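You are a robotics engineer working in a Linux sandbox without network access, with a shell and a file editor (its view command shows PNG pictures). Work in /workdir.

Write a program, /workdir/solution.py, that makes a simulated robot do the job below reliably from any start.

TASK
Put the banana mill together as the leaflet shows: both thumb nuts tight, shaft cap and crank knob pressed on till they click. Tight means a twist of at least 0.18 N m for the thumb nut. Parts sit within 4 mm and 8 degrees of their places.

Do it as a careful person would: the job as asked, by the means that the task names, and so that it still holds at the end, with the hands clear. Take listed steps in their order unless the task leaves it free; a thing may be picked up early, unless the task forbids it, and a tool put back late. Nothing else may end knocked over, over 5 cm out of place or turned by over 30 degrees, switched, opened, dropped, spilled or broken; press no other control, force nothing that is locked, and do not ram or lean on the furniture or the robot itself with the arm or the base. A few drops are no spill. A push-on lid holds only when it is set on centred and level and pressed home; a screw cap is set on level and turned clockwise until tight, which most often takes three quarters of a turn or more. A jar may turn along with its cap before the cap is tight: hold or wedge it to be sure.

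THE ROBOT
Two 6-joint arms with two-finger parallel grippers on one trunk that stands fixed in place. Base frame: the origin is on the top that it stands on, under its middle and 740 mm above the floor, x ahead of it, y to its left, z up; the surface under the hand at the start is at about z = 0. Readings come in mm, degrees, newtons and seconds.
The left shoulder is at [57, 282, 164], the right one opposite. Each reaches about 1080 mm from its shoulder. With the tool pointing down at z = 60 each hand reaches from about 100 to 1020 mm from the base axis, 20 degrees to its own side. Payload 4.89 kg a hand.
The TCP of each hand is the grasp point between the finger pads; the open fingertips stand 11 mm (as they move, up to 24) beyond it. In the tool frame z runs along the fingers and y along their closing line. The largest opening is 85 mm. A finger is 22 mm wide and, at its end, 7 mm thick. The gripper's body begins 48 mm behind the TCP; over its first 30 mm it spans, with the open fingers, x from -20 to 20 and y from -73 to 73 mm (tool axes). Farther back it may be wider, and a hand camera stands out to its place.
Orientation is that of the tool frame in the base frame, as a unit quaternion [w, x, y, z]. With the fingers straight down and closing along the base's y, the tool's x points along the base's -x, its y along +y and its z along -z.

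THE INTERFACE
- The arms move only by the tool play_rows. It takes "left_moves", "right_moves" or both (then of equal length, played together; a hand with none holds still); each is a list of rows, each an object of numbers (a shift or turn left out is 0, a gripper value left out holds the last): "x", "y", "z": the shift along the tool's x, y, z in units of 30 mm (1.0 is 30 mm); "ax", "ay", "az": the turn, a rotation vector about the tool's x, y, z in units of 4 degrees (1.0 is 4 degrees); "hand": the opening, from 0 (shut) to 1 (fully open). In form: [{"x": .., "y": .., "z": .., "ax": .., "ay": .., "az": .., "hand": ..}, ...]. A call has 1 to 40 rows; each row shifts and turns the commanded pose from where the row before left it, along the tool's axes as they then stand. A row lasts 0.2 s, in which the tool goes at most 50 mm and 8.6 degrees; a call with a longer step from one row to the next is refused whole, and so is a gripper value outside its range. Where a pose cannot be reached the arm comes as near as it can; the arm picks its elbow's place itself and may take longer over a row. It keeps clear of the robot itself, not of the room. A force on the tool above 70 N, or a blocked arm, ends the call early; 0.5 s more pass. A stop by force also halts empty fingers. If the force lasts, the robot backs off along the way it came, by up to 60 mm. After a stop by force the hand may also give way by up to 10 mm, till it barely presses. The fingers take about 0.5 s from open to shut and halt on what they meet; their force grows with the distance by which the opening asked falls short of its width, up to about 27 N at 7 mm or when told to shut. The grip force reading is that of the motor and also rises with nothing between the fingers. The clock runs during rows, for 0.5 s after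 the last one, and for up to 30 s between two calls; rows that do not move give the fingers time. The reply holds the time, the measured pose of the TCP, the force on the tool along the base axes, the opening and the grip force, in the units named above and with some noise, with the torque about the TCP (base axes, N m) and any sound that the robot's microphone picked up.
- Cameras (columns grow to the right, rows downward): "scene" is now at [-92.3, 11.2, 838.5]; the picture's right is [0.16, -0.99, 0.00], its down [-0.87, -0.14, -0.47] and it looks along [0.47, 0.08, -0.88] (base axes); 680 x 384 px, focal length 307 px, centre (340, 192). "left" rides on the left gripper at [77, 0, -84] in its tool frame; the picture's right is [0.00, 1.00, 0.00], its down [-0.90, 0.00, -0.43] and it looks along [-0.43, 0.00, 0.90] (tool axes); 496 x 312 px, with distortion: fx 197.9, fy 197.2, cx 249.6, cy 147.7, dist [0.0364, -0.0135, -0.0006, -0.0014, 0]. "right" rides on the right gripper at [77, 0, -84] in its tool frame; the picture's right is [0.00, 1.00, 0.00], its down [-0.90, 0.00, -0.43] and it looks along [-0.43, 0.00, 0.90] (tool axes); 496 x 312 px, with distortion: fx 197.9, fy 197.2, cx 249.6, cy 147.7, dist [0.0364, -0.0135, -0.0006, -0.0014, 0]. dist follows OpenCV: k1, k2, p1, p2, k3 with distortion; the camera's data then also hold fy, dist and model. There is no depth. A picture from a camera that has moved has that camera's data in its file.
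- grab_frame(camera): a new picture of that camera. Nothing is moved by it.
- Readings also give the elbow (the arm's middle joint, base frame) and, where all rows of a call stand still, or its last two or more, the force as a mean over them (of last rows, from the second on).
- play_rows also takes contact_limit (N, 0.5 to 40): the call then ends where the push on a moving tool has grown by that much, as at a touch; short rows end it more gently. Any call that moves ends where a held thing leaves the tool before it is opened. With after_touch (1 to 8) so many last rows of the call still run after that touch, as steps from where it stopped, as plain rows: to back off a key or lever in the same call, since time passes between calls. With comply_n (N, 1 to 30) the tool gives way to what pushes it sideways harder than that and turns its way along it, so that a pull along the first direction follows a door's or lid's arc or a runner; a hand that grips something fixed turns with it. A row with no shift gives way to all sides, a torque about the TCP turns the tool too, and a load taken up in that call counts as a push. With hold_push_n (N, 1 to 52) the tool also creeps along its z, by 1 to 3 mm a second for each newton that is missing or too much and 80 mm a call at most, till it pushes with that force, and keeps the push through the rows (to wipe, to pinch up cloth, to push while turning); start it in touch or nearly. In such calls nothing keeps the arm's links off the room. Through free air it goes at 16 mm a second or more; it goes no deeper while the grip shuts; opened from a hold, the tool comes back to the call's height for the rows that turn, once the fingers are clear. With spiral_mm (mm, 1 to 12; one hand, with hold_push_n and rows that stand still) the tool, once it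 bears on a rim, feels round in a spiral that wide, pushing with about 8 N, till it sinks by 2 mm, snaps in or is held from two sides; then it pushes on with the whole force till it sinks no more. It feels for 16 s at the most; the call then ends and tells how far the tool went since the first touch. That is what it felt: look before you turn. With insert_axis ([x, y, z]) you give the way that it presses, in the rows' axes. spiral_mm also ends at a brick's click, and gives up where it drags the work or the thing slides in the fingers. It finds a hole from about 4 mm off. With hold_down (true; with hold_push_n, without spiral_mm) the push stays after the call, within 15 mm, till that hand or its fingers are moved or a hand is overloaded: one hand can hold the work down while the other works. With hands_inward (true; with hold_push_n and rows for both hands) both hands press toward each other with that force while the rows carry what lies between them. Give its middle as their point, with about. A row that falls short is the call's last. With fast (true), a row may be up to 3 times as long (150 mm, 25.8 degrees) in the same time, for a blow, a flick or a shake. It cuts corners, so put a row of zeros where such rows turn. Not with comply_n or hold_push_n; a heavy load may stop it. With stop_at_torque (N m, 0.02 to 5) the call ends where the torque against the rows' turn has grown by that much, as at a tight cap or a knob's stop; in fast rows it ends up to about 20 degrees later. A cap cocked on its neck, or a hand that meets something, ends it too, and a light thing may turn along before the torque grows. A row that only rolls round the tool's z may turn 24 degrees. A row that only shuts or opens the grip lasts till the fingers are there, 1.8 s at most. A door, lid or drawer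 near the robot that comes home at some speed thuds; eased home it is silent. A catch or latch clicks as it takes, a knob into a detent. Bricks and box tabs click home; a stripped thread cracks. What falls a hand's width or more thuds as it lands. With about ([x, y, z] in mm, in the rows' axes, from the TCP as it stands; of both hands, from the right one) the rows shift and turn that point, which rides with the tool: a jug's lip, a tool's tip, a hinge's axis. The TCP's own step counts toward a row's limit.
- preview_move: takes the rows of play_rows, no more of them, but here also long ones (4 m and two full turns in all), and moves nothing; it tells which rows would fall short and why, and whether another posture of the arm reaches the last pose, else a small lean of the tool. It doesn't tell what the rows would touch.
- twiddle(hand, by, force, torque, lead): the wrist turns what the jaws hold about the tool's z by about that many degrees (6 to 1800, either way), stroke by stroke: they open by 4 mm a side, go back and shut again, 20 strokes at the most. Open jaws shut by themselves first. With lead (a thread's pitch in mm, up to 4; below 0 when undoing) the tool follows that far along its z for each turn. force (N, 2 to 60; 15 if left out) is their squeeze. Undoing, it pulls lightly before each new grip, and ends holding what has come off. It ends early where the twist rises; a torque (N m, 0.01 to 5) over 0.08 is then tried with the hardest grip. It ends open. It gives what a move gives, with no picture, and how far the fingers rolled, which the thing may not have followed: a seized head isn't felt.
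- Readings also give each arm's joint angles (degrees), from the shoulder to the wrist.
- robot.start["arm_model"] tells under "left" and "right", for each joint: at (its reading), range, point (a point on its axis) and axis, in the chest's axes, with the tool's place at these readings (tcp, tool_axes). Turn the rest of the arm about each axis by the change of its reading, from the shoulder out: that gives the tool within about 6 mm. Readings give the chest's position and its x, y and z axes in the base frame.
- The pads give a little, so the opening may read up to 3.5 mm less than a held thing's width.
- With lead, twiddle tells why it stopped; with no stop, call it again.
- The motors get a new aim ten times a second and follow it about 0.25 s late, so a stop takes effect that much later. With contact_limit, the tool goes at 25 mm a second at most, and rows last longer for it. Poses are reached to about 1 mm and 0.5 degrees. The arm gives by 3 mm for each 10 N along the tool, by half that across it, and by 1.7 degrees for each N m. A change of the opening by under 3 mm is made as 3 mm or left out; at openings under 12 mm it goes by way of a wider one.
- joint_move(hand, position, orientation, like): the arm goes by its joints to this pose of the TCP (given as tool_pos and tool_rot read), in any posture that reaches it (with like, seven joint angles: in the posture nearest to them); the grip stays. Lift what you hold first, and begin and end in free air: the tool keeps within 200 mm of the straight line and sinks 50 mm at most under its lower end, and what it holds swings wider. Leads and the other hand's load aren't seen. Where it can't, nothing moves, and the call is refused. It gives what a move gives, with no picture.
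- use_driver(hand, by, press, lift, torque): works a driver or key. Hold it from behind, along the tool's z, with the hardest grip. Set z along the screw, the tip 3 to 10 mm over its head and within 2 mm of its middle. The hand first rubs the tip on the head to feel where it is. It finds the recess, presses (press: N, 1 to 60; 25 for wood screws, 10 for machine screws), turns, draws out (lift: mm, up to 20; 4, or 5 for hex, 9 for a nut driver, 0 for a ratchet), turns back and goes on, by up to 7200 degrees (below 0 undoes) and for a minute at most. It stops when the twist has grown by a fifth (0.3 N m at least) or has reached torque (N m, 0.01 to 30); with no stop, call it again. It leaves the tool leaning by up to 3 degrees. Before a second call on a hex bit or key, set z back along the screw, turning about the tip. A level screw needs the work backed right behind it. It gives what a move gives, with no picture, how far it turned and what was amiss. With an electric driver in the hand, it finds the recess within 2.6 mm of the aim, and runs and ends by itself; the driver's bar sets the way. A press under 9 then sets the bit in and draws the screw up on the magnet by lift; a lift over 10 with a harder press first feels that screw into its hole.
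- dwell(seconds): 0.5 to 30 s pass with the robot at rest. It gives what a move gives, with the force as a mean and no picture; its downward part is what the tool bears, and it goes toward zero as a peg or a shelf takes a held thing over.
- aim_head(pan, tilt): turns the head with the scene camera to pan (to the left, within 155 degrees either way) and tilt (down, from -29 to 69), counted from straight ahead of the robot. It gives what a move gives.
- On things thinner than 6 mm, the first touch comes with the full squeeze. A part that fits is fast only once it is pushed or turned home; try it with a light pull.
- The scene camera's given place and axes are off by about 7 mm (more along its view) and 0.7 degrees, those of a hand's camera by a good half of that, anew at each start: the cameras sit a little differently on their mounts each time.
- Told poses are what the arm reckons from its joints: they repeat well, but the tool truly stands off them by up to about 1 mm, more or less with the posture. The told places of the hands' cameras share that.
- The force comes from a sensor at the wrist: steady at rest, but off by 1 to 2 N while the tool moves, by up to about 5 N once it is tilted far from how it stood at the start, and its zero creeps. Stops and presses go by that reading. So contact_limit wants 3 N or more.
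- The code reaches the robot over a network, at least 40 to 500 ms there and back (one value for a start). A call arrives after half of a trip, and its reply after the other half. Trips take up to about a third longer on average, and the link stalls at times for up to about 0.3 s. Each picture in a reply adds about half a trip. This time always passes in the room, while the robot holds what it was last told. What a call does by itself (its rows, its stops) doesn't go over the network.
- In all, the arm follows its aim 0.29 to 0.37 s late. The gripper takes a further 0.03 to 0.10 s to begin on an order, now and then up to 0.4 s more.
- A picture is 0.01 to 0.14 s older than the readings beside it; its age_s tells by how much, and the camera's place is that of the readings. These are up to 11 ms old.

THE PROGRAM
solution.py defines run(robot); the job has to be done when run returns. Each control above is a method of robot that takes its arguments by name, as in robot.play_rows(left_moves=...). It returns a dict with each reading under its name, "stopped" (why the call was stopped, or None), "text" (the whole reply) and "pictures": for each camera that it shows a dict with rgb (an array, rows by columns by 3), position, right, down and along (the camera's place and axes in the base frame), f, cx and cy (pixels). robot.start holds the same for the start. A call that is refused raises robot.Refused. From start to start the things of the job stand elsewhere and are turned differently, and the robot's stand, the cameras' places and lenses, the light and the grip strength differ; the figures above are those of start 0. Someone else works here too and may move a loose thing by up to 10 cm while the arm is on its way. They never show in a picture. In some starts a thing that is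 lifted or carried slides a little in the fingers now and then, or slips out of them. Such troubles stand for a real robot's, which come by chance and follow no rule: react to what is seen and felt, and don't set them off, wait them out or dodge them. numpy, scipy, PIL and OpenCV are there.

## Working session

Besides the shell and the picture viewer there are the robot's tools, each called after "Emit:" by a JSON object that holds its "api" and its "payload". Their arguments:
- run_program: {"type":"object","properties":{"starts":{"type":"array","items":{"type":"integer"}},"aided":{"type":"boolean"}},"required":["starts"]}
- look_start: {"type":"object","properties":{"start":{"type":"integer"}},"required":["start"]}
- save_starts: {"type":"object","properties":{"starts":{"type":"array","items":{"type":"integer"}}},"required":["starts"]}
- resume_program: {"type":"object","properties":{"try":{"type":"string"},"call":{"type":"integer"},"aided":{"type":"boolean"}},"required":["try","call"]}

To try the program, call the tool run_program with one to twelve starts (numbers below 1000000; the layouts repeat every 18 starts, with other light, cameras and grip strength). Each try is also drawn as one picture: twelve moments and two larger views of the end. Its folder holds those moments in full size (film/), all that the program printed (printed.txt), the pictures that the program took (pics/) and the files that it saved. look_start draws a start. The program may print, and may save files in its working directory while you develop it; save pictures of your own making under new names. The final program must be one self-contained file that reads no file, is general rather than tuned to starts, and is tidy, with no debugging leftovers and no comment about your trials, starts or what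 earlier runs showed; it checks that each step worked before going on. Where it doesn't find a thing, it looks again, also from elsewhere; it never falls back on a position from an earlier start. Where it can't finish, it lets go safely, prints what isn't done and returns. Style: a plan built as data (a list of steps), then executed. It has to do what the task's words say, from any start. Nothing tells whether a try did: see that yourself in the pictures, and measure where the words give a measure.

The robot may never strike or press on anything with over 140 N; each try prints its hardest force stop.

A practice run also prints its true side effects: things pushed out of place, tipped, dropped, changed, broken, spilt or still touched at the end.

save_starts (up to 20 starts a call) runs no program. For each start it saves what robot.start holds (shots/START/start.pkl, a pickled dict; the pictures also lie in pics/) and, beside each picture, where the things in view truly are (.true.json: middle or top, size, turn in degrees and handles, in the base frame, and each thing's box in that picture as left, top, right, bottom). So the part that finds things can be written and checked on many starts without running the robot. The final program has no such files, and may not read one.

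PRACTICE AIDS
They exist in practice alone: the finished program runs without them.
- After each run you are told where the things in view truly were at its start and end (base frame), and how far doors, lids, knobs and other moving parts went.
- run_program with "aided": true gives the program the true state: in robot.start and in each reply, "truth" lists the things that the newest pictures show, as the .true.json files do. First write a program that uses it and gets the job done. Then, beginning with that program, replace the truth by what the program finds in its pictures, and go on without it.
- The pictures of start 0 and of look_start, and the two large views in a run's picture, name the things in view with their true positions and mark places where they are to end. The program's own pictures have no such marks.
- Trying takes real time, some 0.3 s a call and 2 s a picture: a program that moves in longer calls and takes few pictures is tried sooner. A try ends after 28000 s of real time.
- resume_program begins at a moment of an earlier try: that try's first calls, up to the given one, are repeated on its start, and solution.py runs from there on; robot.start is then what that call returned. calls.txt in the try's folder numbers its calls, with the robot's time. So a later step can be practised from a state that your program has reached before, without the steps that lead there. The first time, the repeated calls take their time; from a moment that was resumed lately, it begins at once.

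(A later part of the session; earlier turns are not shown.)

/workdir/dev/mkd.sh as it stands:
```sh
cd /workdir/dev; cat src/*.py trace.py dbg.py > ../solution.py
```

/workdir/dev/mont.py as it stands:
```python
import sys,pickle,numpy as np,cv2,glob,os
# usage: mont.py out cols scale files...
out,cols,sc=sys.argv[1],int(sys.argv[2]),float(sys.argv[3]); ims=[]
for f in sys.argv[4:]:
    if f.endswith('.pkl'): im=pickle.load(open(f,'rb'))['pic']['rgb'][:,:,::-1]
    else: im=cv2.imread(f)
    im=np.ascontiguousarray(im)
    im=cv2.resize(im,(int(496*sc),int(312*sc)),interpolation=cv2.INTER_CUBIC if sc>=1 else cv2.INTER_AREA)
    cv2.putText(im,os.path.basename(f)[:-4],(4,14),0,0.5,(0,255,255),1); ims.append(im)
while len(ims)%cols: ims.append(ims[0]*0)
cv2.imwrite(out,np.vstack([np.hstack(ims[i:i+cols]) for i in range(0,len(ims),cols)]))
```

View /tmp/m.png

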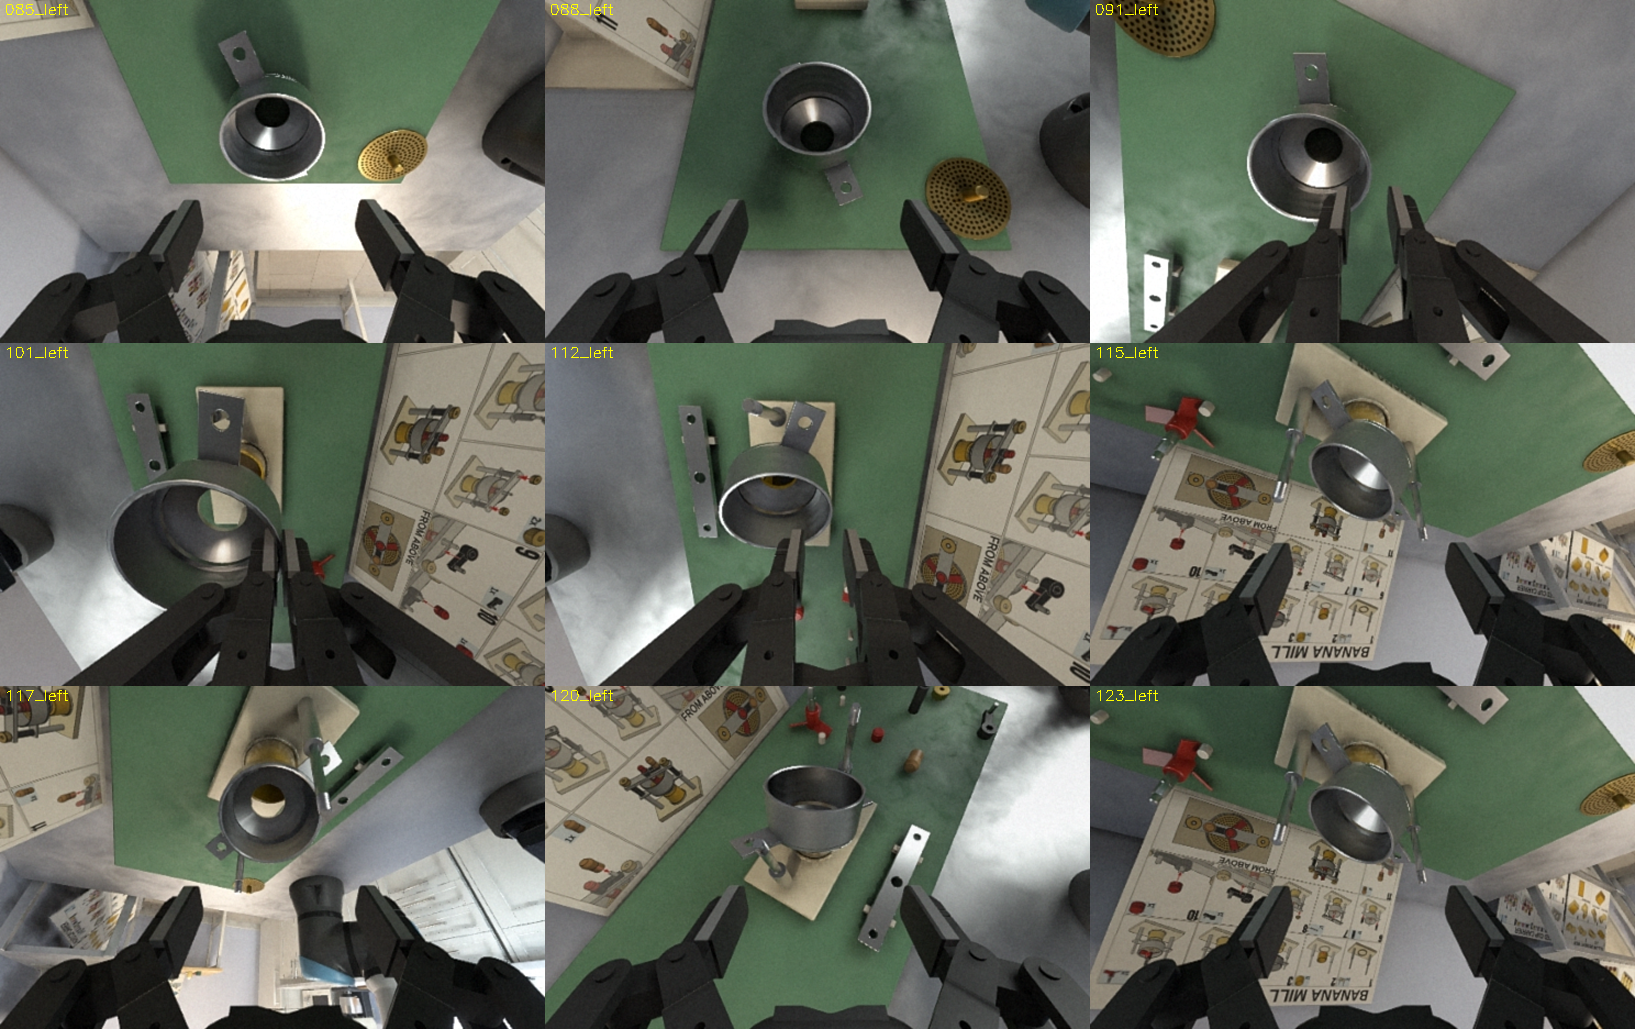

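```bash
cd /workdir/runs/021_start102; grep -n twiddle calls.txt | head; ls pics | grep png | tr '\n' ' ' | cut -c1-2500; cat /workdir/dev/dbg.py
```

```text
267:267 726.9 s twiddle
269:269 789.1 s twiddle
271:271 824.5 s twiddle
000_left.png 000_right.png 000_scene.png 005_scene.png 007_left.png 010_left.png 012_left.png 015_left.png 017_left.png 020_left.png 022_left.png 026_left.png 030_right.png 032_right.png 035_right.png 037_right.png 040_right.png 042_right.png 045_right.png 048_right.png 052_left.png 055_left.png 057_left.png 070_left.png 077_left.png 080_left.png 082_left.png 085_left.png 087_left.png 090_left.png 100_left.png 107_left.png 109_left.png 112_left.png 114_left.png 116_left.png 118_left.png 131_left.png 138_left.png 140_left.png 142_left.png 146_right.png 149_right.png 151_right.png 161_right.png 167_right.png 170_right.png 173_right.png 176_right.png 178_right.png 180_right.png 182_right.png 184_right.png 187_right.png 189_right.png 191_right.png 202_right.png 208_right.png 210_right.png 214_right.png 216_right.png 218_right.png 220_right.png 230_right.png 236_right.png 239_right.png 242_right.png 245_left.png 248_left.png 251_left.png 259_left.png 266_left.png 268_left.png 270_left.png 273_right.png 276_right.png 278_right.png 287_right.png 296_right.png 298_right.png 300_right.png 315_right.png 318_right.png 321_right.png 323_right.png 325_right.png 327_right.png 339_right.png 346_right.png 348_right.png 351_right.png 352_right.png 354_right.png 357_right.png 359_right.png 361_right.png 363_right.png 365_right.png 367_right.png 370_left.png 372_left.png 374_left.png 376_left.png 379_right.png 381_right.png 384_right.png 386_right.png 389_left.png 391_left.png 393_left.png 395_left.png 398_right.png 400_right.png 402_right.png 404_right.png 407_right.png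 409_right.png 411_right.png 419_right.png 421_right.png 423_right.png 426_right.png 428_right.png 430_right.png 432_right.png 434_right.png 437_left.png 439_left.png 441_left.png 443_left.png 446_right.png 448_right.png 450_right.png 452_right.png 456_left.png 458_left.png 460_left.png 462_left.png 465_right.png 467_right.png 469_right.png 471_right.png 474_left.png 476_left.png 478_left.png 480_left.png 483_right.png 485_right.png 487_right.png 490_right.png 493_left.png 495_left.png 497_left.png 499_left.png 502_right.png 504_right.png 506_right.png 508_right.png 511_left.png 513_left.png 515_left.png 517_left.png 520_right.png 522_right.png 524_right.png 527_right.png 530_left.png 532_left.png 534_left.png 536_left.png 539_right.png 541_right.png 543_right.png 545_right.png 548_left.png 550_left.png 552_left.png 554_left.png 557_right.png 559_right.png 561_right.png 563_right.png 567_left.png 569_left.png


import pickle as _pickle, traceback as _tb
_tf=open('trace.txt','w'); _lf=open('log.pkl','wb')
def _w(s): _tf.write(s+'\n'); _tf.flush()
_out[0]=_w
_print=print
def print(*a): _print(*a); _w('## '+' '.join(map(str,a)))
class _Logged:
    def __init__(s,r):
        s.r=r; s.start=r.start; s.Refused=r.Refused; s.n=0; _pickle.dump(('start',{},dict(r.start)),_lf)
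    def __getattr__(s,name):
        f=getattr(s.r,name)
        def g(**k):
            s.n+=1
            try: rep=f(**k)
            except s.Refused as e:
                _pickle.dump((name,k,str(e)),_lf); _w(f'      @{s.n} {name} REFUSED {e}'); raise
            _pickle.dump((name,k,dict(rep)),_lf); _lf.flush()
            if name=='grab_frame': _w(f'      @{s.n} pic {k["camera"]}'); return rep
            h=k.get('hand') or ('left' if 'left_moves' in k else 'right')
            opt={a:(len(b) if a.endswith('moves') else b) for a,b in k.items() if a not in('hand','insert_axis')}
            r3=lambda v:'[%.1f %.1f %.1f]'%tuple(v)
            _w(f'      @{s.n} t{rep["time_s"]:.0f} {name[:4]} '+' '.join(f'{a[:7]}={b}' for a,b in opt.items())+f' p{r3(rep[h+"_tool_pos"])} F{r3(rep[h+"_force"])} w{rep[h+"_width"]:.1f}'+''.join(f' {a[0]}:{str(rep[a]).replace("stopped in ","").replace("the force on the tool changed","dF")[:90]}' for a in ('stopped','heard','strokes') if rep.get(a)))
            return rep
        return g
_run=run
def run(robot):
    try: _run(_Logged(robot))
    except Exception: _w(_tb.format_exc()); raise
_look=Hand.look
def _look2(self):
    v=_look(self); W=self.cell.world
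    _pickle.dump(('snap',{},dict(n=self.cell.robot.n,hand=self.name,mounts={h:H.mount for h,H in self.cell.hands.items()},board=W.board,things=[(t.kind.name,t.pose,t.seat,t.lost) for t in W.things],load={h:(W.things.index(H.load),H.grip,H.load.kind.pinches.index(H.pinch)) for h,H in self.cell.hands.items() if H.load})),_lf); _lf.flush()
    return v
Hand.look=_look2
```

View /workdir/runs/021_start102/film.png

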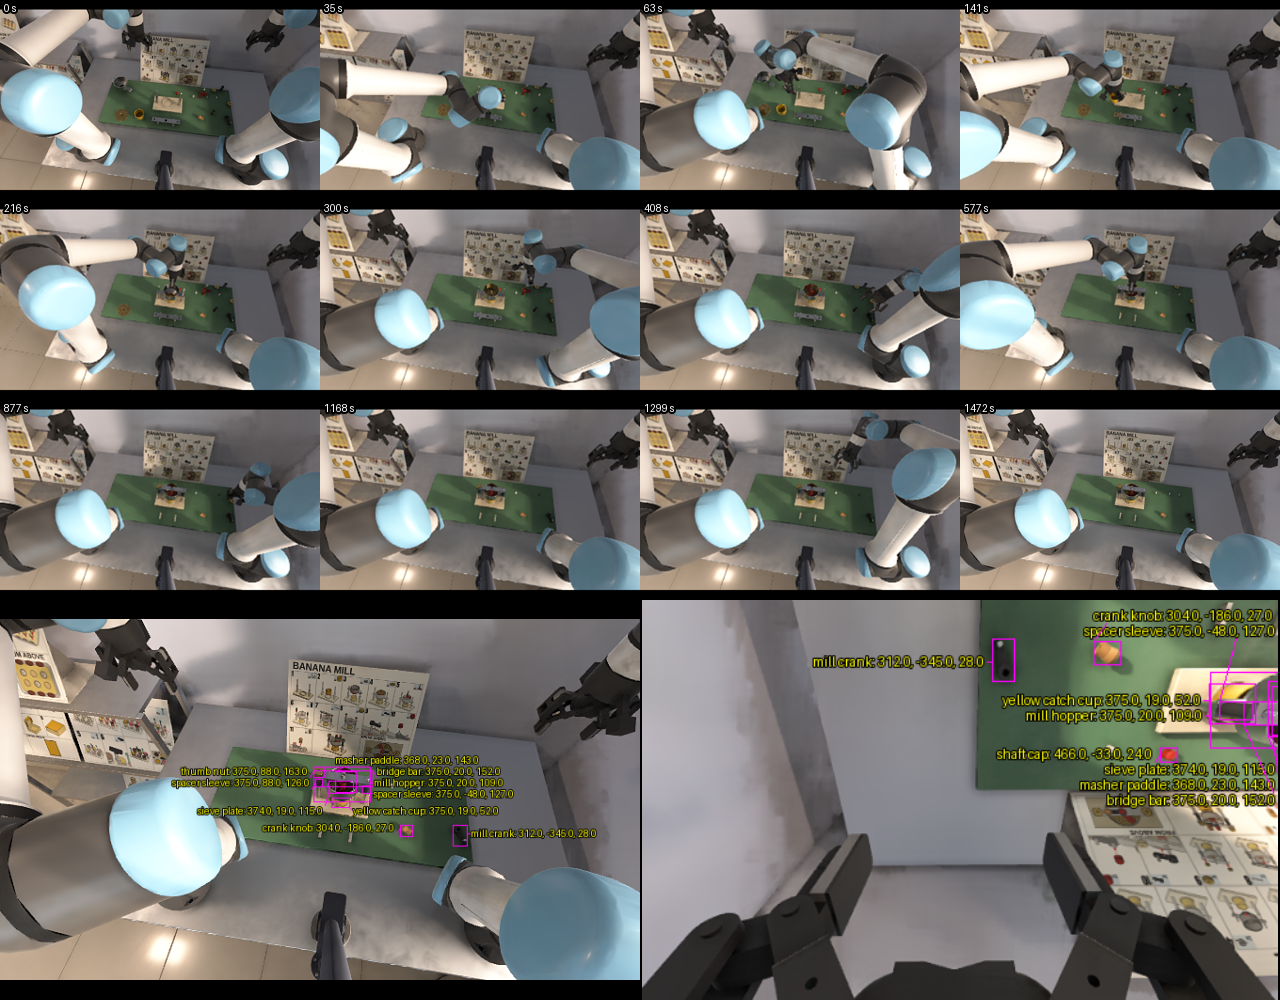

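```bash
cd /workdir/runs/021_start102/pics; python /workdir/dev/mont.py /tmp/m.png 3 1.1 323_right.png 325_right.png 327_right.png 339_right.png 346_right.png 348_right.png 351_right.png 357_right.png 359_right.png; sed -n 275,312p ../calls.txt; cd /workdir/dev; bash mkd.sh
```

```text
275 832.5 s play_rows
276 832.7 s grab_frame
277 841.7 s play_rows
278 842.8 s play_rows
279 843.0 s grab_frame
280 862.0 s play_rows
281 862.1 s grab_frame
282 866.4 s play_rows
283 866.6 s grab_frame
284 872.5 s play_rows
285 872.6 s grab_frame
286 873.8 s play_rows
287 876.2 s play_rows
288 877.3 s play_rows
289 878.4 s play_rows
290 879.6 s play_rows
291 881.1 s play_rows
292 882.4 s play_rows
293 886.0 s play_rows
294 889.8 s play_rows
295 890.9 s play_rows
296 891.0 s grab_frame
297 892.4 s play_rows
298 893.6 s play_rows
299 894.7 s play_rows
300 896.3 s play_rows
301 897.8 s play_rows
302 899.4 s play_rows
303 899.5 s grab_frame
304 905.3 s play_rows
305 905.4 s grab_frame
306 914.5 s play_rows
307 915.6 s play_rows
308 915.7 s grab_frame
309 916.5 s grab_frame
310 920.2 s play_rows
311 920.3 s grab_frame
312 925.9 s play_rows
```

View /tmp/m.png

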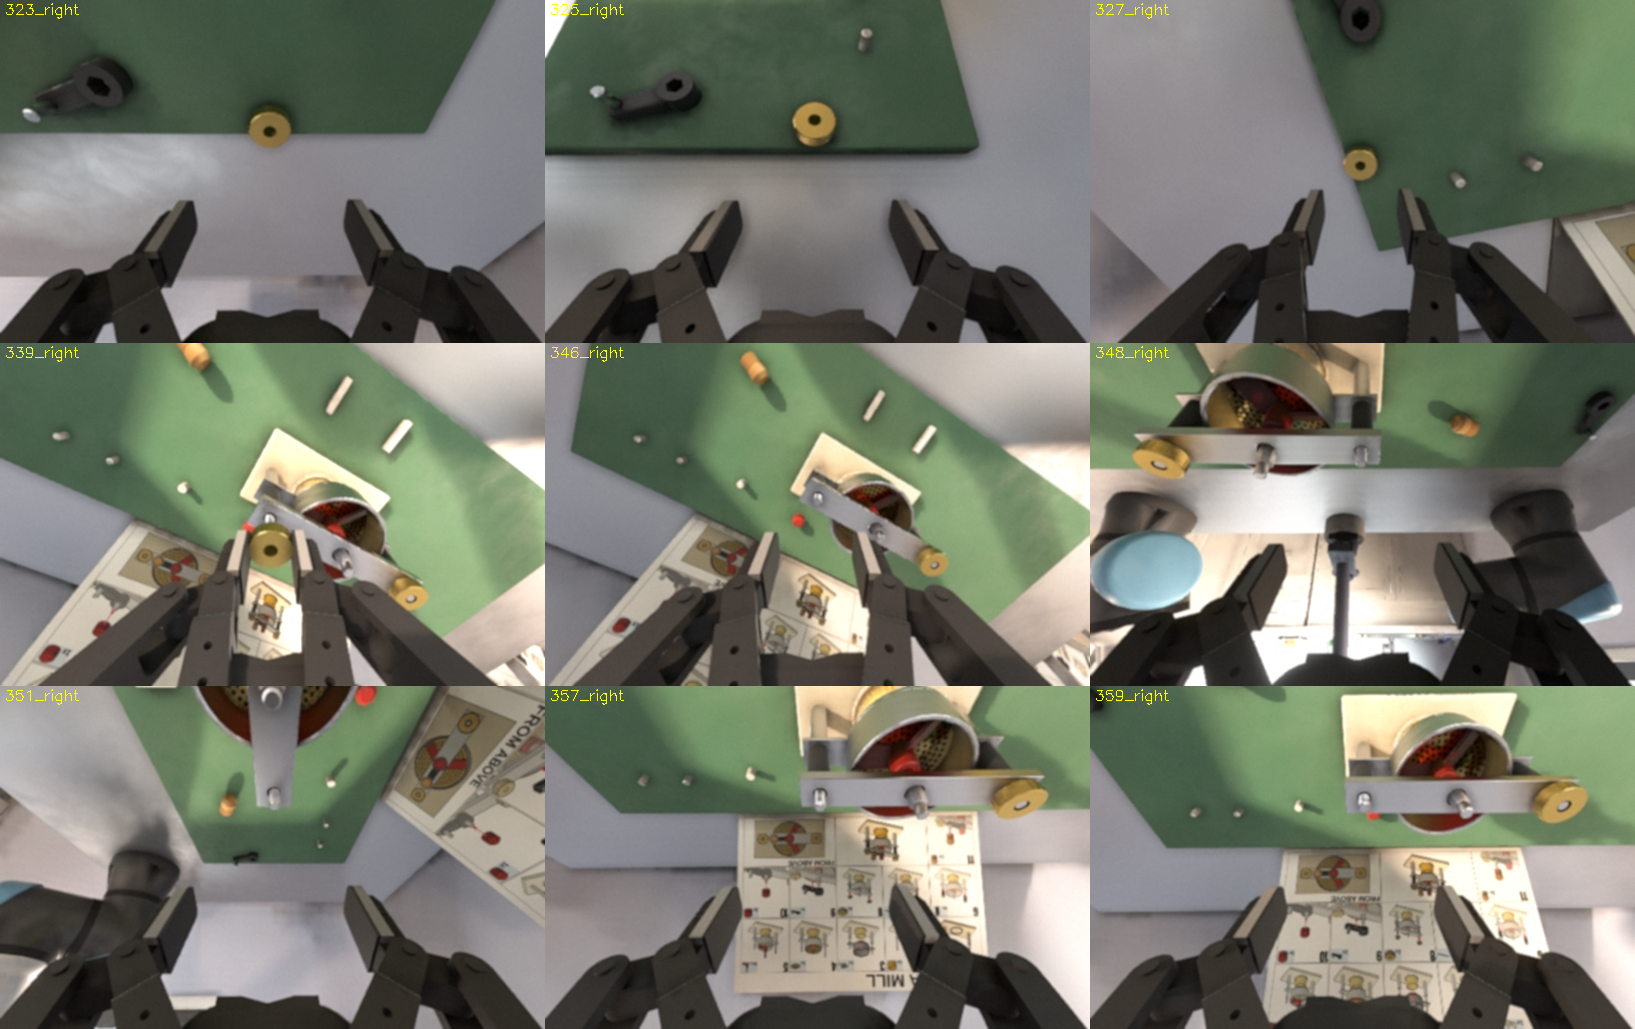

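Emit:
{"api": "run_program", "payload": {"starts": [100,102], "aided": true}}

```text
start 100: the program ran to its end; ended at 1412 s after 429 calls; force stops 0; side effects: none; picture: runs/022_start100/film.png
truly, at the start (base frame, mm): yellow catch cup middle [259.0, 252.0, 36.0], turned -176.0 degrees; mill hopper middle [394.0, 404.0, 48.0], turned 113.0 degrees; masher paddle middle [480.0, -61.0, 53.0], turned 165.0 degrees; spacer sleeve middle [485.0, -166.0, 38.0], turned 93.0 degrees; spacer sleeve middle [351.0, -179.0, 38.0], turned 159.0 degrees; bridge bar middle [260.0, 120.0, 30.0], turned -90.0 degrees; mill crank middle [233.0, -205.0, 28.0], turned -79.0 degrees; thumb nut middle [325.0, -230.0, 24.0], turned -92.0 degrees; thumb nut middle [493.0, -250.0, 24.0], turned -54.0 degrees; crank knob middle [310.0, -67.0, 27.0], turned -167.0 degrees; mill leaflet middle [647.0, 120.0, 133.0], turned -90.0 degrees; mill base middle [375.0, 120.0, 93.0], turned -90.0 degrees; green prep board middle [375.0, 120.0, 15.0], turned -90.0 degrees
truly, at the end (base frame, mm): yellow catch cup middle [374.0, 120.0, 52.0], turned 164.0 degrees; mill hopper middle [374.0, 120.0, 109.0], turned 90.0 degrees; sieve plate middle [375.0, 120.0, 115.0], turned 134.0 degrees; masher paddle middle [369.0, 123.0, 143.0], turned 157.0 degrees; spacer sleeve middle [374.0, 189.0, 126.0], turned 88.0 degrees; spacer sleeve middle [374.0, 52.0, 126.0], turned -159.0 degrees; bridge bar middle [375.0, 120.0, 152.0], turned -90.0 degrees; mill crank middle [375.0, 102.0, 168.0], turned -90.0 degrees; thumb nut middle [374.0, 188.0, 163.0], turned -75.0 degrees; thumb nut middle [374.0, 52.0, 163.0], turned -17.0 degrees; shaft cap middle [375.0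, 120.0, 179.0], turned 34.0 degrees; crank knob middle [374.0, 80.0, 182.0], turned -83.0 degrees
cup into the ring: done
hopper over the posts: done
sieve into the hopper: done
paddle onto the pin: done
left sleeve: done
right sleeve: done
bridge over the posts: done
left thumb nut: done
right thumb nut: the nut is not where it was
right thumb nut: done
crank onto the shaft: done
shaft cap: done
crank knob: done

start 102: the program ran to its end; ended at 2032 s after 527 calls; force stops 0; side effects: none; picture: runs/022_start102/film.png
truly, at the start (base frame, mm): yellow catch cup middle [275.0, 180.0, 36.0], turned -90.0 degrees; mill hopper middle [470.0, 337.0, 48.0], turned -115.0 degrees; sieve plate middle [268.0, 291.0, 28.0], turned -166.0 degrees; masher paddle middle [475.0, -195.0, 53.0], turned 157.0 degrees; spacer sleeve middle [346.0, -256.0, 38.0], turned 166.0 degrees; spacer sleeve middle [531.0, -323.0, 38.0], turned -139.0 degrees; bridge bar middle [260.0, 20.0, 30.0], turned -90.0 degrees; mill crank middle [312.0, -345.0, 28.0], turned -161.0 degrees; thumb nut middle [425.0, -367.0, 24.0], turned -158.0 degrees; thumb nut middle [519.0, -274.0, 24.0], turned 72.0 degrees; shaft cap middle [466.0, -33.0, 24.0], turned 176.0 degrees; crank knob middle [306.0, -184.0, 27.0], turned -116.0 degrees; mill leaflet middle [647.0, 20.0, 133.0], turned -90.0 degrees; mill base middle [375.0, 20.0, 93.0], turned -90.0 degrees; green prep board middle [375.0, 20.0, 15.0], turned -90.0 degrees
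truly, at the end (base frame, mm): yellow catch cup middle [373.0, 19.0, 52.0], turned -98.0 degrees; mill hopper middle [374.0, 19.0, 109.0], turned 90.0 degrees; sieve plate middle [374.0, 19.0, 115.0], turned 126.0 degrees; masher paddle middle [368.0, 22.0, 143.0], turned 150.0 degrees; spacer sleeve middle [374.0, 87.0, 126.0], turned -144.0 degrees; spacer sleeve middle [374.0, -49.0, 126.0], turned -78.0 degrees; bridge bar middle [373.0, 20.0, 152.0], turned -90.0 degrees; mill crank middle [312.0, -345.0, 28.0], turned -161.0 degrees; thumb nut middle [374.0, 88.0, 163.0], turned -114.0 degrees; thumb nut middle [374.0, -48.0, 163.0], turned 82.0 degrees; shaft cap middle [466.0, -33.0, 24.0], turned 176.0 degrees; crank knob middle [303.0, -183.0, 27.0], turned 168.0 degrees
cup into the ring: done
hopper over the posts: done
sieve into the hopper: the sieve slipped out of the fingers
sieve into the hopper: done
paddle onto the pin: done
left sleeve: there is no way to take hold of the sleeve
left sleeve: there is no way to take hold of the sleeve
left sleeve: there is no way to take hold of the sleeve
left sleeve: there is no way to take hold of the sleeve
left sleeve: there is no way to take hold of the sleeve
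left sleeve: there is no way to take hold of the sleeve
left sleeve: there is no way to take hold of the sleeve
left sleeve: the sleeve is not where it was
left sleeve: done
right sleeve: done
bridge over the posts: done
left thumb nut: done
right thumb nut: done
crank onto the shaft: there is no way to take hold of the crank
crank onto the shaft: there is no way to take hold of the crank
crank onto the shaft: there is no way to take hold of the crank
crank onto the shaft: there is no way to take hold of the crank
crank onto the shaft: there is no way to take hold of the crank
crank onto the shaft: there is no way to take hold of the crank
crank onto the shaft: there is no way to take hold of the crank
crank onto the shaft: there is no way to take hold of the crank
crank onto the shaft: the crank is not where it was
crank onto the shaft: the crank is not where it was
Giving up: crank onto the shaft failed 10 times. Not done: crank onto the shaft, shaft cap, crank knob.
```

```bash
cd /workdir/runs/022_start102; grep -v "^      @" trace.txt | cut -c1-170 | sed -n 1,200p
```

```text
 find(base #4) -> [0.88 (374.2 19.9 18.5|t1 h90)] 2.1s
 find(hopper #16) -> [0.94 (469.7 336.3 15.4|t1 h65)] 11.2s
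 find(bridge #16) -> [0.88 (259.8 19.8 26.4|t0 h90)] 1.5s
 find(cup #16) -> [0.87 (274.8 179.9 16.5|t1 h-2)] 1.6s
 find(sieve #16) -> [0.71 (267.8 291.3 16.6|t1 h-0)] 0.4s
 find(paddle #16) -> [0.63 (481.0 -197.1 15.9|t0 h38)] 4.6s
 find(sleeve #16) -> [0.69 (531.1 -323.2 16.0|t0 h-1)] 5.3s
 find(sleeve #16) -> [0.69 (531.1 -323.2 16.0|t0 h2)] 4.3s
 find(crank #16) -> [0.38 (329.2 -339.4 16.7|t0 h-161)] 44.6s
 find(knob #16) -> [0.79 (299.7 -199.2 25.9|t87 h66)] 1.1s
 find(nut #16) -> [0.74 (425.5 -367.4 16.0|t0 h2)] 0.8s
 find(nut #16) -> [0.70 (519.1 -274.3 15.9|t0 h-1)] 1.1s
 find(cap #16) -> [0.87 (465.9 -33.2 16.6|t0 h0)] 1.1s
 find(crank #16) -> [0.38 (329.2 -339.4 16.7|t0 h-161)] 46.3s
explore() -> None 131.0s
plan(cup #24 True) -> left/w56/c2.8/tilt1>0 0.8s
examine(left cup) -> #2 0.9s
plan(cup #24 True #1) -> left/w56/c2.5/tilt0>0 0.2s
pick(cup left/w56/c2.5/tilt0>0 #2) -> None 0.1s
 sight_mill(#1) -> [0.75 (-0.0 0.5 0.5|t0 h-0)] 0.0s
take_aim(left cup (0.0 0.0 15.8|t0 h60) False) -> (375.1 19.7 70.1|t180 h150) 0.1s
lower(left cup (375.1 19.7 70.1|t180 h150)) -> 1.11 0.0s
 sight_mill(#3) -> [0.71 (0.1 -0.9 1.4|t0 h0)] 0.1s
 search_over_seat(cup 24 #3) -> [0.69 (374.2 19.4 31.8|t0 h-30)] 0.3s
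is_seated(cup 0.00) -> True 0.8s
## cup into the ring: done
plan(hopper #2 True) -> left/w4.6/c3.7/tilt1>0 1.1s
examine(left hopper) -> #2 4.0s
plan(hopper #2 True #1) -> left/w4.6/c3.6/tilt0>0 0.0s
pick(hopper left/w4.6/c3.6/tilt0>0 #2) -> None 0.1s
 sight_mill(#1) -> [0.66 (0.0 1.3 -0.6|t0 h-0)] 0.0s
take_aim(left hopper (0.0 0.0 60.3|t0 h0) False) -> (417.9 20.3 144.2|t180 h91) 0.1s
lower(left hopper (417.9 20.3 144.2|t180 h91)) -> -0.00 0.0s
 sight_mill(#3) -> [0.59 (0.4 -2.2 -0.2|t0 h0)] 0.1s
 search_over_seat(hopper 24 #3) -> [0.58 (374.7 19.4 76.2|t0 h-90)] 0.3s
is_seated(hopper 0.00) -> True 0.8s
## hopper over the posts: done
plan(sieve #24 True) -> left/w12/c2.9/tilt1>0 0.2s
examine(left sieve) -> #2 0.3s
plan(sieve #24 True #1) -> left/w12/c2.8/tilt0>0 0.0s
pick(sieve left/w12/c2.8/tilt0>0 #2) -> None 0.1s
## sieve into the hopper: the sieve slipped out of the fingers
 find(sieve #3) -> [0.87 (312.8 184.9 16.8|t0 h-0)] 0.2s
seek(sieve) -> None 0.7s
plan(sieve #24 True) -> left/w12/c2.6/tilt0>0 0.0s
examine(left sieve) -> #2 0.3s
plan(sieve #24 True #1) -> left/w12/c2.6/tilt0>0 0.0s
pick(sieve left/w12/c2.6/tilt0>0 #2) -> None 0.1s
 sight_mill(#1) -> [0.64 (-0.5 1.2 1.3|t0 h-0)] 0.0s
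take_aim(left sieve (0.0 0.0 87.3|t0 h60) False) -> (374.3 19.2 134.2|t180 h150) 0.2s
lower(left sieve (374.3 19.2 134.2|t180 h150)) -> 1.19 0.0s
 sight_mill(#3) -> [0.63 (0.2 0.9 0.2|t0 h-0)] 0.1s
 search_over_seat(sieve 24 #3) -> [0.32 (374.8 19.2 102.7|t0 h-30)] 0.2s
is_seated(sieve 0.00) -> True 1.1s
## sieve into the hopper: done
plan(paddle #3 True) -> right/w10/c4.1/tilt0>0 0.9s
examine(right paddle) -> #2 2.1s
plan(paddle #3 True #1) -> right/w10/c4.0/tilt0>0 0.0s
pick(paddle right/w10/c4.0/tilt0>0 #2) -> None 0.1s
 sight_mill(#1) -> [0.54 (-0.2 -1.0 1.0|t0 h0)] 0.1s
take_aim(right paddle (0.0 0.0 90.3|t0 h-120) False) -> (374.1 19.3 179.4|t180 h180) 0.2s
lower(right paddle (374.1 19.3 179.4|t180 h180)) -> -0.13 0.0s
 sight_mill(#3) -> [0.52 (-0.0 0.6 0.3|t0 h-0)] 0.2s
 search_over_seat(paddle 24 #3) -> [0.34 (374.2 19.0 106.4|t0 h150)] 0.3s
is_seated(paddle 0.00) -> True 0.9s
## paddle onto the pin: done
plan(sleeve #48 True) -> None 30.7s
plan(sleeve #48 True) -> None 30.5s
plan(sleeve #48 True) -> None 29.1s
 plan(sleeve #24 False None) -> None 30.5s
 plan(sleeve #24 False None) -> None 32.0s
plan_lay_down(sleeve) -> None 62.5s
examine(right sleeve) -> #2 1.1s
plan(sleeve #48 True #1) -> None 11.0s
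plan(sleeve #48 True) -> None 18.2s
 plan(sleeve #24 False None) -> None 18.3s
 plan(sleeve #24 False None) -> None 17.4s
plan_lay_down(sleeve) -> None 35.7s
## left sleeve: there is no way to take hold of the sleeve
plan(sleeve #48 True) -> None 16.7s
 plan(sleeve #24 False None) -> None 18.2s
 plan(sleeve #24 False None) -> None 18.6s
plan_lay_down(sleeve) -> None 36.8s
examine(right sleeve) -> #2 1.0s
plan(sleeve #48 True #1) -> None 10.0s
plan(sleeve #48 True) -> None 16.7s
 plan(sleeve #24 False None) -> None 18.0s
 plan(sleeve #24 False None) -> None 18.1s
plan_lay_down(sleeve) -> None 36.1s
## left sleeve: there is no way to take hold of the sleeve
plan(sleeve #48 True) -> None 17.3s
 plan(sleeve #24 False None) -> None 18.3s
 plan(sleeve #24 False None) -> None 17.5s
plan_lay_down(sleeve) -> None 35.8s
examine(right sleeve) -> #2 1.0s
plan(sleeve #48 True #1) -> None 9.1s
plan(sleeve #48 True) -> None 15.0s
 plan(sleeve #24 False None) -> None 16.4s
 plan(sleeve #24 False None) -> None 16.9s
plan_lay_down(sleeve) -> None 33.4s
## left sleeve: there is no way to take hold of the sleeve
plan(sleeve #48 True) -> None 15.4s
 plan(sleeve #24 False None) -> None 16.3s
 plan(sleeve #24 False None) -> None 15.7s
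plan_lay_down(sleeve) -> None 32.0s
examine(right sleeve) -> #2 1.0s
plan(sleeve #48 True #1) -> None 10.3s
plan(sleeve #48 True) -> None 16.7s
 plan(sleeve #24 False None) -> None 17.4s
 plan(sleeve #24 False None) -> None 17.1s
plan_lay_down(sleeve) -> None 34.5s
## left sleeve: there is no way to take hold of the sleeve
plan(sleeve #48 True) -> None 16.6s
 plan(sleeve #24 False None) -> None 16.6s
 plan(sleeve #24 False None) -> None 16.9s
plan_lay_down(sleeve) -> None 33.6s
examine(right sleeve) -> #2 1.0s
plan(sleeve #48 True #1) -> None 13.5s
plan(sleeve #48 True) -> None 22.7s
 plan(sleeve #24 False None) -> None 24.4s
 plan(sleeve #24 False None) -> None 23.8s
plan_lay_down(sleeve) -> None 48.2s
## left sleeve: there is no way to take hold of the sleeve
plan(sleeve #48 True) -> None 23.4s
 plan(sleeve #24 False None) -> None 23.5s
 plan(sleeve #24 False None) -> None 24.3s
plan_lay_down(sleeve) -> None 47.8s
examine(right sleeve) -> #2 1.1s
plan(sleeve #48 True #1) -> None 11.9s
plan(sleeve #48 True) -> None 18.3s
 plan(sleeve #24 False None) -> None 19.4s
 plan(sleeve #24 False None) -> None 19.4s
plan_lay_down(sleeve) -> None 38.7s
## left sleeve: there is no way to take hold of the sleeve
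plan(sleeve #48 True) -> None 18.6s
 plan(sleeve #24 False None) -> None 18.8s
 plan(sleeve #24 False None) -> None 19.2s
plan_lay_down(sleeve) -> None 38.0s
examine(right sleeve) -> #2 1.0s
plan(sleeve #48 True #1) -> None 14.5s
plan(sleeve #48 True) -> None 23.9s
 plan(sleeve #24 False None) -> None 24.4s
 plan(sleeve #24 False None) -> None 23.3s
plan_lay_down(sleeve) -> None 47.7s
## left sleeve: there is no way to take hold of the sleeve
plan(sleeve #48 True) -> None 22.7s
 plan(sleeve #24 False None) -> None 22.8s
 plan(sleeve #24 False None) -> None 23.9s
plan_lay_down(sleeve) -> None 46.7s
examine(right sleeve) -> ! 1.0s
## left sleeve: the sleeve is not where it was
 find(sleeve #3) -> [0.71 (344.9 -255.9 16.0|t0 h-1)] 0.5s
seek(sleeve) -> None 1.0s
plan(sleeve #48 True) -> right/w18/c8.8/tilt0>0 2.0s
examine(right sleeve) -> #2 0.6s
plan(sleeve #48 True #1) -> right/w18/c8.8/tilt0>0 1.5s
pick(sleeve right/w18/c8.8/tilt0>0 #2) -> None 0.1s
 sight_mill(#1) -> [0.55 (-0.3 -0.9 1.6|t0 h0)] 0.1s
take_aim(right sleeve (-68.0 -0.0 89.3|t0 h150) False) -> (374.4 86.9 150.1|t180 h-120) 0.1s
lower(right sleeve (374.4 86.9 150.1|t180 h-120)) -> -0.23 0.0s
 sight_mill(#3) -> [0.54 (0.1 -0.0 1.4|t0 h0)] 0.2s
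 search_over_seat(sleeve 24 #3) -> [0.34 (374.7 87.4 105.3|t0 h60)] 0.2s
is_seated(sleeve 0.00) -> True 1.0s
## left sleeve: done
plan(sleeve #48 True) -> right/w18/c4.9/tilt0>0 1.3s
examine(right sleeve) -> #2 1.0s
plan(sleeve #48 True #1) -> right/w18/c4.8/tilt0>0 0.9s
pick(sleeve right/w18/c4.8/tilt0>0 #2) -> None 0.1s
 sight_mill(#1) -> [0.63 (-0.3 -0.9 2.1|t0 h0)] 0.1s
take_aim(right sleeve (68.0 0.0 89.3|t0 h150) False) -> (374.2 -49.1 150.9|t180 h-120) 0.2s
lower(right sleeve (374.2 -49.1 150.9|t180 h-120)) -> -0.38 0.0s
 sight_mill(#3) -> [0.55 (0.3 0.5 0.4|t0 h-0)] 0.2s
 search_over_seat(sleeve 24 #3) -> [0.43 (375.5 -48.5 105.3|t0 h60)] 0.2s
is_seated(sleeve 0.00) -> True 0.9s
## right sleeve: done
plan(bridge #2 True) -> left/w26/c10.4/tilt0>0 1.6s
examine(left bridge) -> #2 0.9s
plan(bridge #2 True #1) -> left/w26/c9.9/tilt0>0 0.6s
pick(bridge left/w26/c9.9/tilt0>0 #2) -> None 0.2s
 sight_mill(#1) -> [0.57 (-0.3 0.7 0.4|t0 h-0)] 0.1s
take_aim(left bridge (0.0 0.0 132.0|t0 h180) False) -> (374.3 20.2 170.9|t180 h90) 0.2s
lower(left bridge (374.3 20.2 170.9|t180 h90)) -> 0.44 0.0s
 sight_mill(#3) -> [0.62 (0.7 -0.3 -1.1|t0 h0)] 0.3s
 search_over_seat(bridge 24 #3) -> [0.68 (374.8 20.2 148.4|t0 h90)] 0.3s
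is_seated(bridge 0.00) -> True 0.9s
## bridge over the posts: done
plan(nut #24 True) -> right/w26.8/c10.0/tilt0>0 2.2s
plan(nut #24 True) -> right/w26.8/c10.3/tilt0>0 2.1s
plan(nut #24 True) -> right/w26.8/c10.0/tilt0>0 1.9s
examine(right nut) -> #2 0.8s
plan(nut #24 True #1) -> right/w26.8/c10.5/tilt0>0 1.3s
pick(nut right/w26.8/c10.5/tilt0>0 #2) -> None 0.1s
 sight_mill(#1) -> [0.58 (-0.9 1.5 2.3|t0 h-0)] 0.1s
take_aim(right nut (-68.0 0.0 140.0|t0 h135) False) -> (374.5 87.6 193.2|t180 h-135) 0.2s
lower(right nut (374.5 87.6 193.2|t180 h-135)) -> -0.99 0.0s
 sight_mill(#3) -> [0.57 (0.1 -2.3 1.7|t0 h0)] 0.3s
 search_over_seat(nut 24 #3) -> [0.50 (374.1 88.0 163.3|t0 h45)] 0.2s
is_seated(nut 8) -> True 1.1s
 sight_mill(#3) -> [0.51 (0.2 -0.7 -0.7|t0 h0)] 0.3s
 search_over_seat(nut 24 #3) -> [0.48 (374.3 88.2 155.9|t0 h45)] 0.2s
```

```bash
cd /workdir/runs/022_start102; grep -v "^      @" trace.txt | cut -c1-170 | sed -n '200,$p' | awk 'NR<45 || /##|find|examine|seek/'; grep -n "take_aim(right nut" -A12 trace.txt | cut -c1-220 | tail -32
```

```text
 search_over_seat(nut 24 #3) -> [0.48 (374.3 88.2 155.9|t0 h45)] 0.2s
is_seated(nut) -> True 0.9s
## left thumb nut: done
plan(nut #24 True) -> right/w26.8/c6.2/tilt0>0 1.1s
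examine(right nut) -> #2 0.7s
plan(nut #24 True #1) -> right/w26.8/c6.0/tilt0>0 0.8s
pick(nut right/w26.8/c6.0/tilt0>0 #2) -> None 0.1s
 sight_mill(#1) -> [0.62 (-0.4 -1.7 0.7|t0 h0)] 0.1s
take_aim(right nut (68.0 0.0 140.0|t0 h120) False) -> (374.3 -48.8 192.6|t180 h-150) 0.2s
lower(right nut (374.3 -48.8 192.6|t180 h-150)) -> -0.37 0.0s
 sight_mill(#3) -> [0.61 (0.5 2.2 0.0|t0 h-0)] 0.3s
 search_over_seat(nut 24 #3) -> [0.60 (375.0 -48.1 163.3|t0 h30)] 0.2s
is_seated(nut 8) -> True 0.9s
 sight_mill(#3) -> [0.51 (-0.9 0.7 0.5|t0 h-0)] 0.3s
 search_over_seat(nut 24 #3) -> [0.45 (373.9 -49.0 155.7|t0 h30)] 0.2s
is_seated(nut) -> True 1.0s
## right thumb nut: done
 find(crank #8) -> [0.51 (425.3 -24.7 28.2|t90 h86)] 74.9s
 find(crank #8) -> [0.31 (328.6 -339.4 16.3|t0 h-174)] 68.8s
seek(crank) -> None 146.4s
 sight_mill(#2) -> [0.54 (0.0 0.2 0.6|t0 h-0)] 0.3s
examine_carrier(crank) -> None 1.4s
plan(crank #1 True) -> None 1.4s
 plan(crank #24 False None) -> None 1.8s
 plan(crank #96 False None) -> None 1.8s
 plan(crank #24 False None) -> None 1.9s
 plan(crank #24 False None) -> None 1.8s
 plan(crank #24 False None) -> None 1.8s
plan_lay_down(crank) -> None 9.1s
examine(right crank) -> #2 3.5s
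plan(crank #1 True #1) -> None 0.1s
plan(crank #1 True) -> None 0.2s
 plan(crank #24 False None) -> None 1.6s
 plan(crank #96 False None) -> None 1.6s
 plan(crank #24 False None) -> None 1.5s
 plan(crank #24 False None) -> None 1.6s
 plan(crank #24 False None) -> None 1.5s
plan_lay_down(crank) -> None 7.8s
## crank onto the shaft: there is no way to take hold of the crank
 sight_mill(#2) -> [0.57 (-0.3 0.9 1.1|t0 h-0)] 0.3s
examine_carrier(crank) -> None 1.2s
plan(crank #1 True) -> None 0.2s
 plan(crank #24 False None) -> None 1.5s
 plan(crank #96 False None) -> None 1.5s
examine(right crank) -> #2 3.7s
## crank onto the shaft: there is no way to take hold of the crank
examine_carrier(crank) -> None 1.3s
examine(right crank) -> #2 3.5s
## crank onto the shaft: there is no way to take hold of the crank
examine_carrier(crank) -> None 1.2s
examine(right crank) -> #2 3.4s
## crank onto the shaft: there is no way to take hold of the crank
examine_carrier(crank) -> None 1.2s
examine(right crank) -> #2 3.5s
## crank onto the shaft: there is no way to take hold of the crank
examine_carrier(crank) -> None 1.0s
examine(right crank) -> #2 2.8s
## crank onto the shaft: there is no way to take hold of the crank
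examine_carrier(crank) -> None 0.9s
examine(right crank) -> #2 2.8s
## crank onto the shaft: there is no way to take hold of the crank
examine_carrier(crank) -> None 1.1s
examine(right crank) -> #2 2.9s
## crank onto the shaft: there is no way to take hold of the crank
examine_carrier(crank) -> None 1.1s
examine(right crank) -> ! 2.9s
## crank onto the shaft: the crank is not where it was
 find(crank #3) -> [0.54 (327.6 -341.8 16.1|t0 h-160)] 64.2s
 find(crank #8) -> [0.47 (597.8 -191.3 12.1|t90 h179)] 70.6s
 find(crank #8) -> [0.37 (537.6 91.4 28.2|t90 h89)] 65.9s
seek(crank) -> None 204.3s
examine_carrier(crank) -> None 1.1s
examine(right crank) -> ! 1.5s
## crank onto the shaft: the crank is not where it was
## Giving up: crank onto the shaft failed 10 times. Not done: crank onto the shaft, shaft cap, crank knob.
491:take_aim(right nut (-68.0 0.0 140.0|t0 h135) False) -> (374.5 87.6 193.2|t180 h-135) 0.2s
492-      @298 t924 play right_m=2 p[375.5 87.2 205.2] F[0.1 -0.6 -1.8] w26.7
493-      @299 t925 play right_m=2 p[374.3 88.1 202.9] F[0.3 -0.3 -1.4] w26.7
494-      @300 t927 play right_m=6 contact=4 p[374.7 87.9 192.2] F[0.4 -0.2 -1.2] w26.4 s:row 6 (right hand): dF by as much as was asked; the commanded pose now lies on the row's l
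495-lower(right nut (374.5 87.6 193.2|t180 h-135)) -> -0.99 0.0s
496-      @301 t928 play right_m=3 p[374.7 87.9 192.1] F[0.2 -0.7 -1.1] w44.4
497-      @302 t930 play right_m=5 p[374.9 88.0 252.5] F[0.3 -0.6 -1.4] w44.4
498-      @303 pic right
499-      @304 t934 play right_m=15 p[440.6 85.1 181.8] F[2.7 1.0 -4.4] w85.3
500-      @305 pic right
501-      @306 t940 play right_m=21 p[376.1 81.0 237.2] F[-1.4 -0.2 1.1] w85.3
502-      @307 pic right
503- sight_mill(#3) -> [0.57 (0.1 -2.3 1.7|t0 h0)] 0.3s
--
549:take_aim(right nut (68.0 0.0 140.0|t0 h120) False) -> (374.3 -48.8 192.6|t180 h-150) 0.2s
550-      @342 t1165 play right_m=2 p[373.7 -49.6 203.3] F[-0.1 -0.5 -2.3] w26.4
551-      @343 t1166 play right_m=2 p[374.5 -48.5 202.3] F[0.1 -0.9 -1.8] w26.4
552-      @344 t1168 play right_m=6 contact=4 p[374.6 -48.1 192.2] F[0.1 -0.5 -1.0] w26.4 s:row 5 (right hand): dF by as much as was asked; the commanded pose now lies on the row's l
553-lower(right nut (374.3 -48.8 192.6|t180 h-150)) -> -0.37 0.0s
554-      @345 t1170 play right_m=3 p[374.6 -48.1 192.2] F[0.2 -0.7 -1.4] w45.5
555-      @346 t1171 play right_m=4 p[374.5 -48.2 251.5] F[-0.1 -0.4 -1.7] w45.5
556-      @347 pic right
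557-      @348 t1176 play right_m=17 p[431.1 -82.3 182.3] F[2.9 0.1 -5.7] w85.3
558-      @349 pic right
559-      @350 t1181 play right_m=21 p[372.8 -54.3 237.1] F[-0.9 0.6 0.3] w85.3
560-      @351 pic right
561- sight_mill(#3) -> [0.61 (0.5 2.2 0.0|t0 h-0)] 0.3s
```

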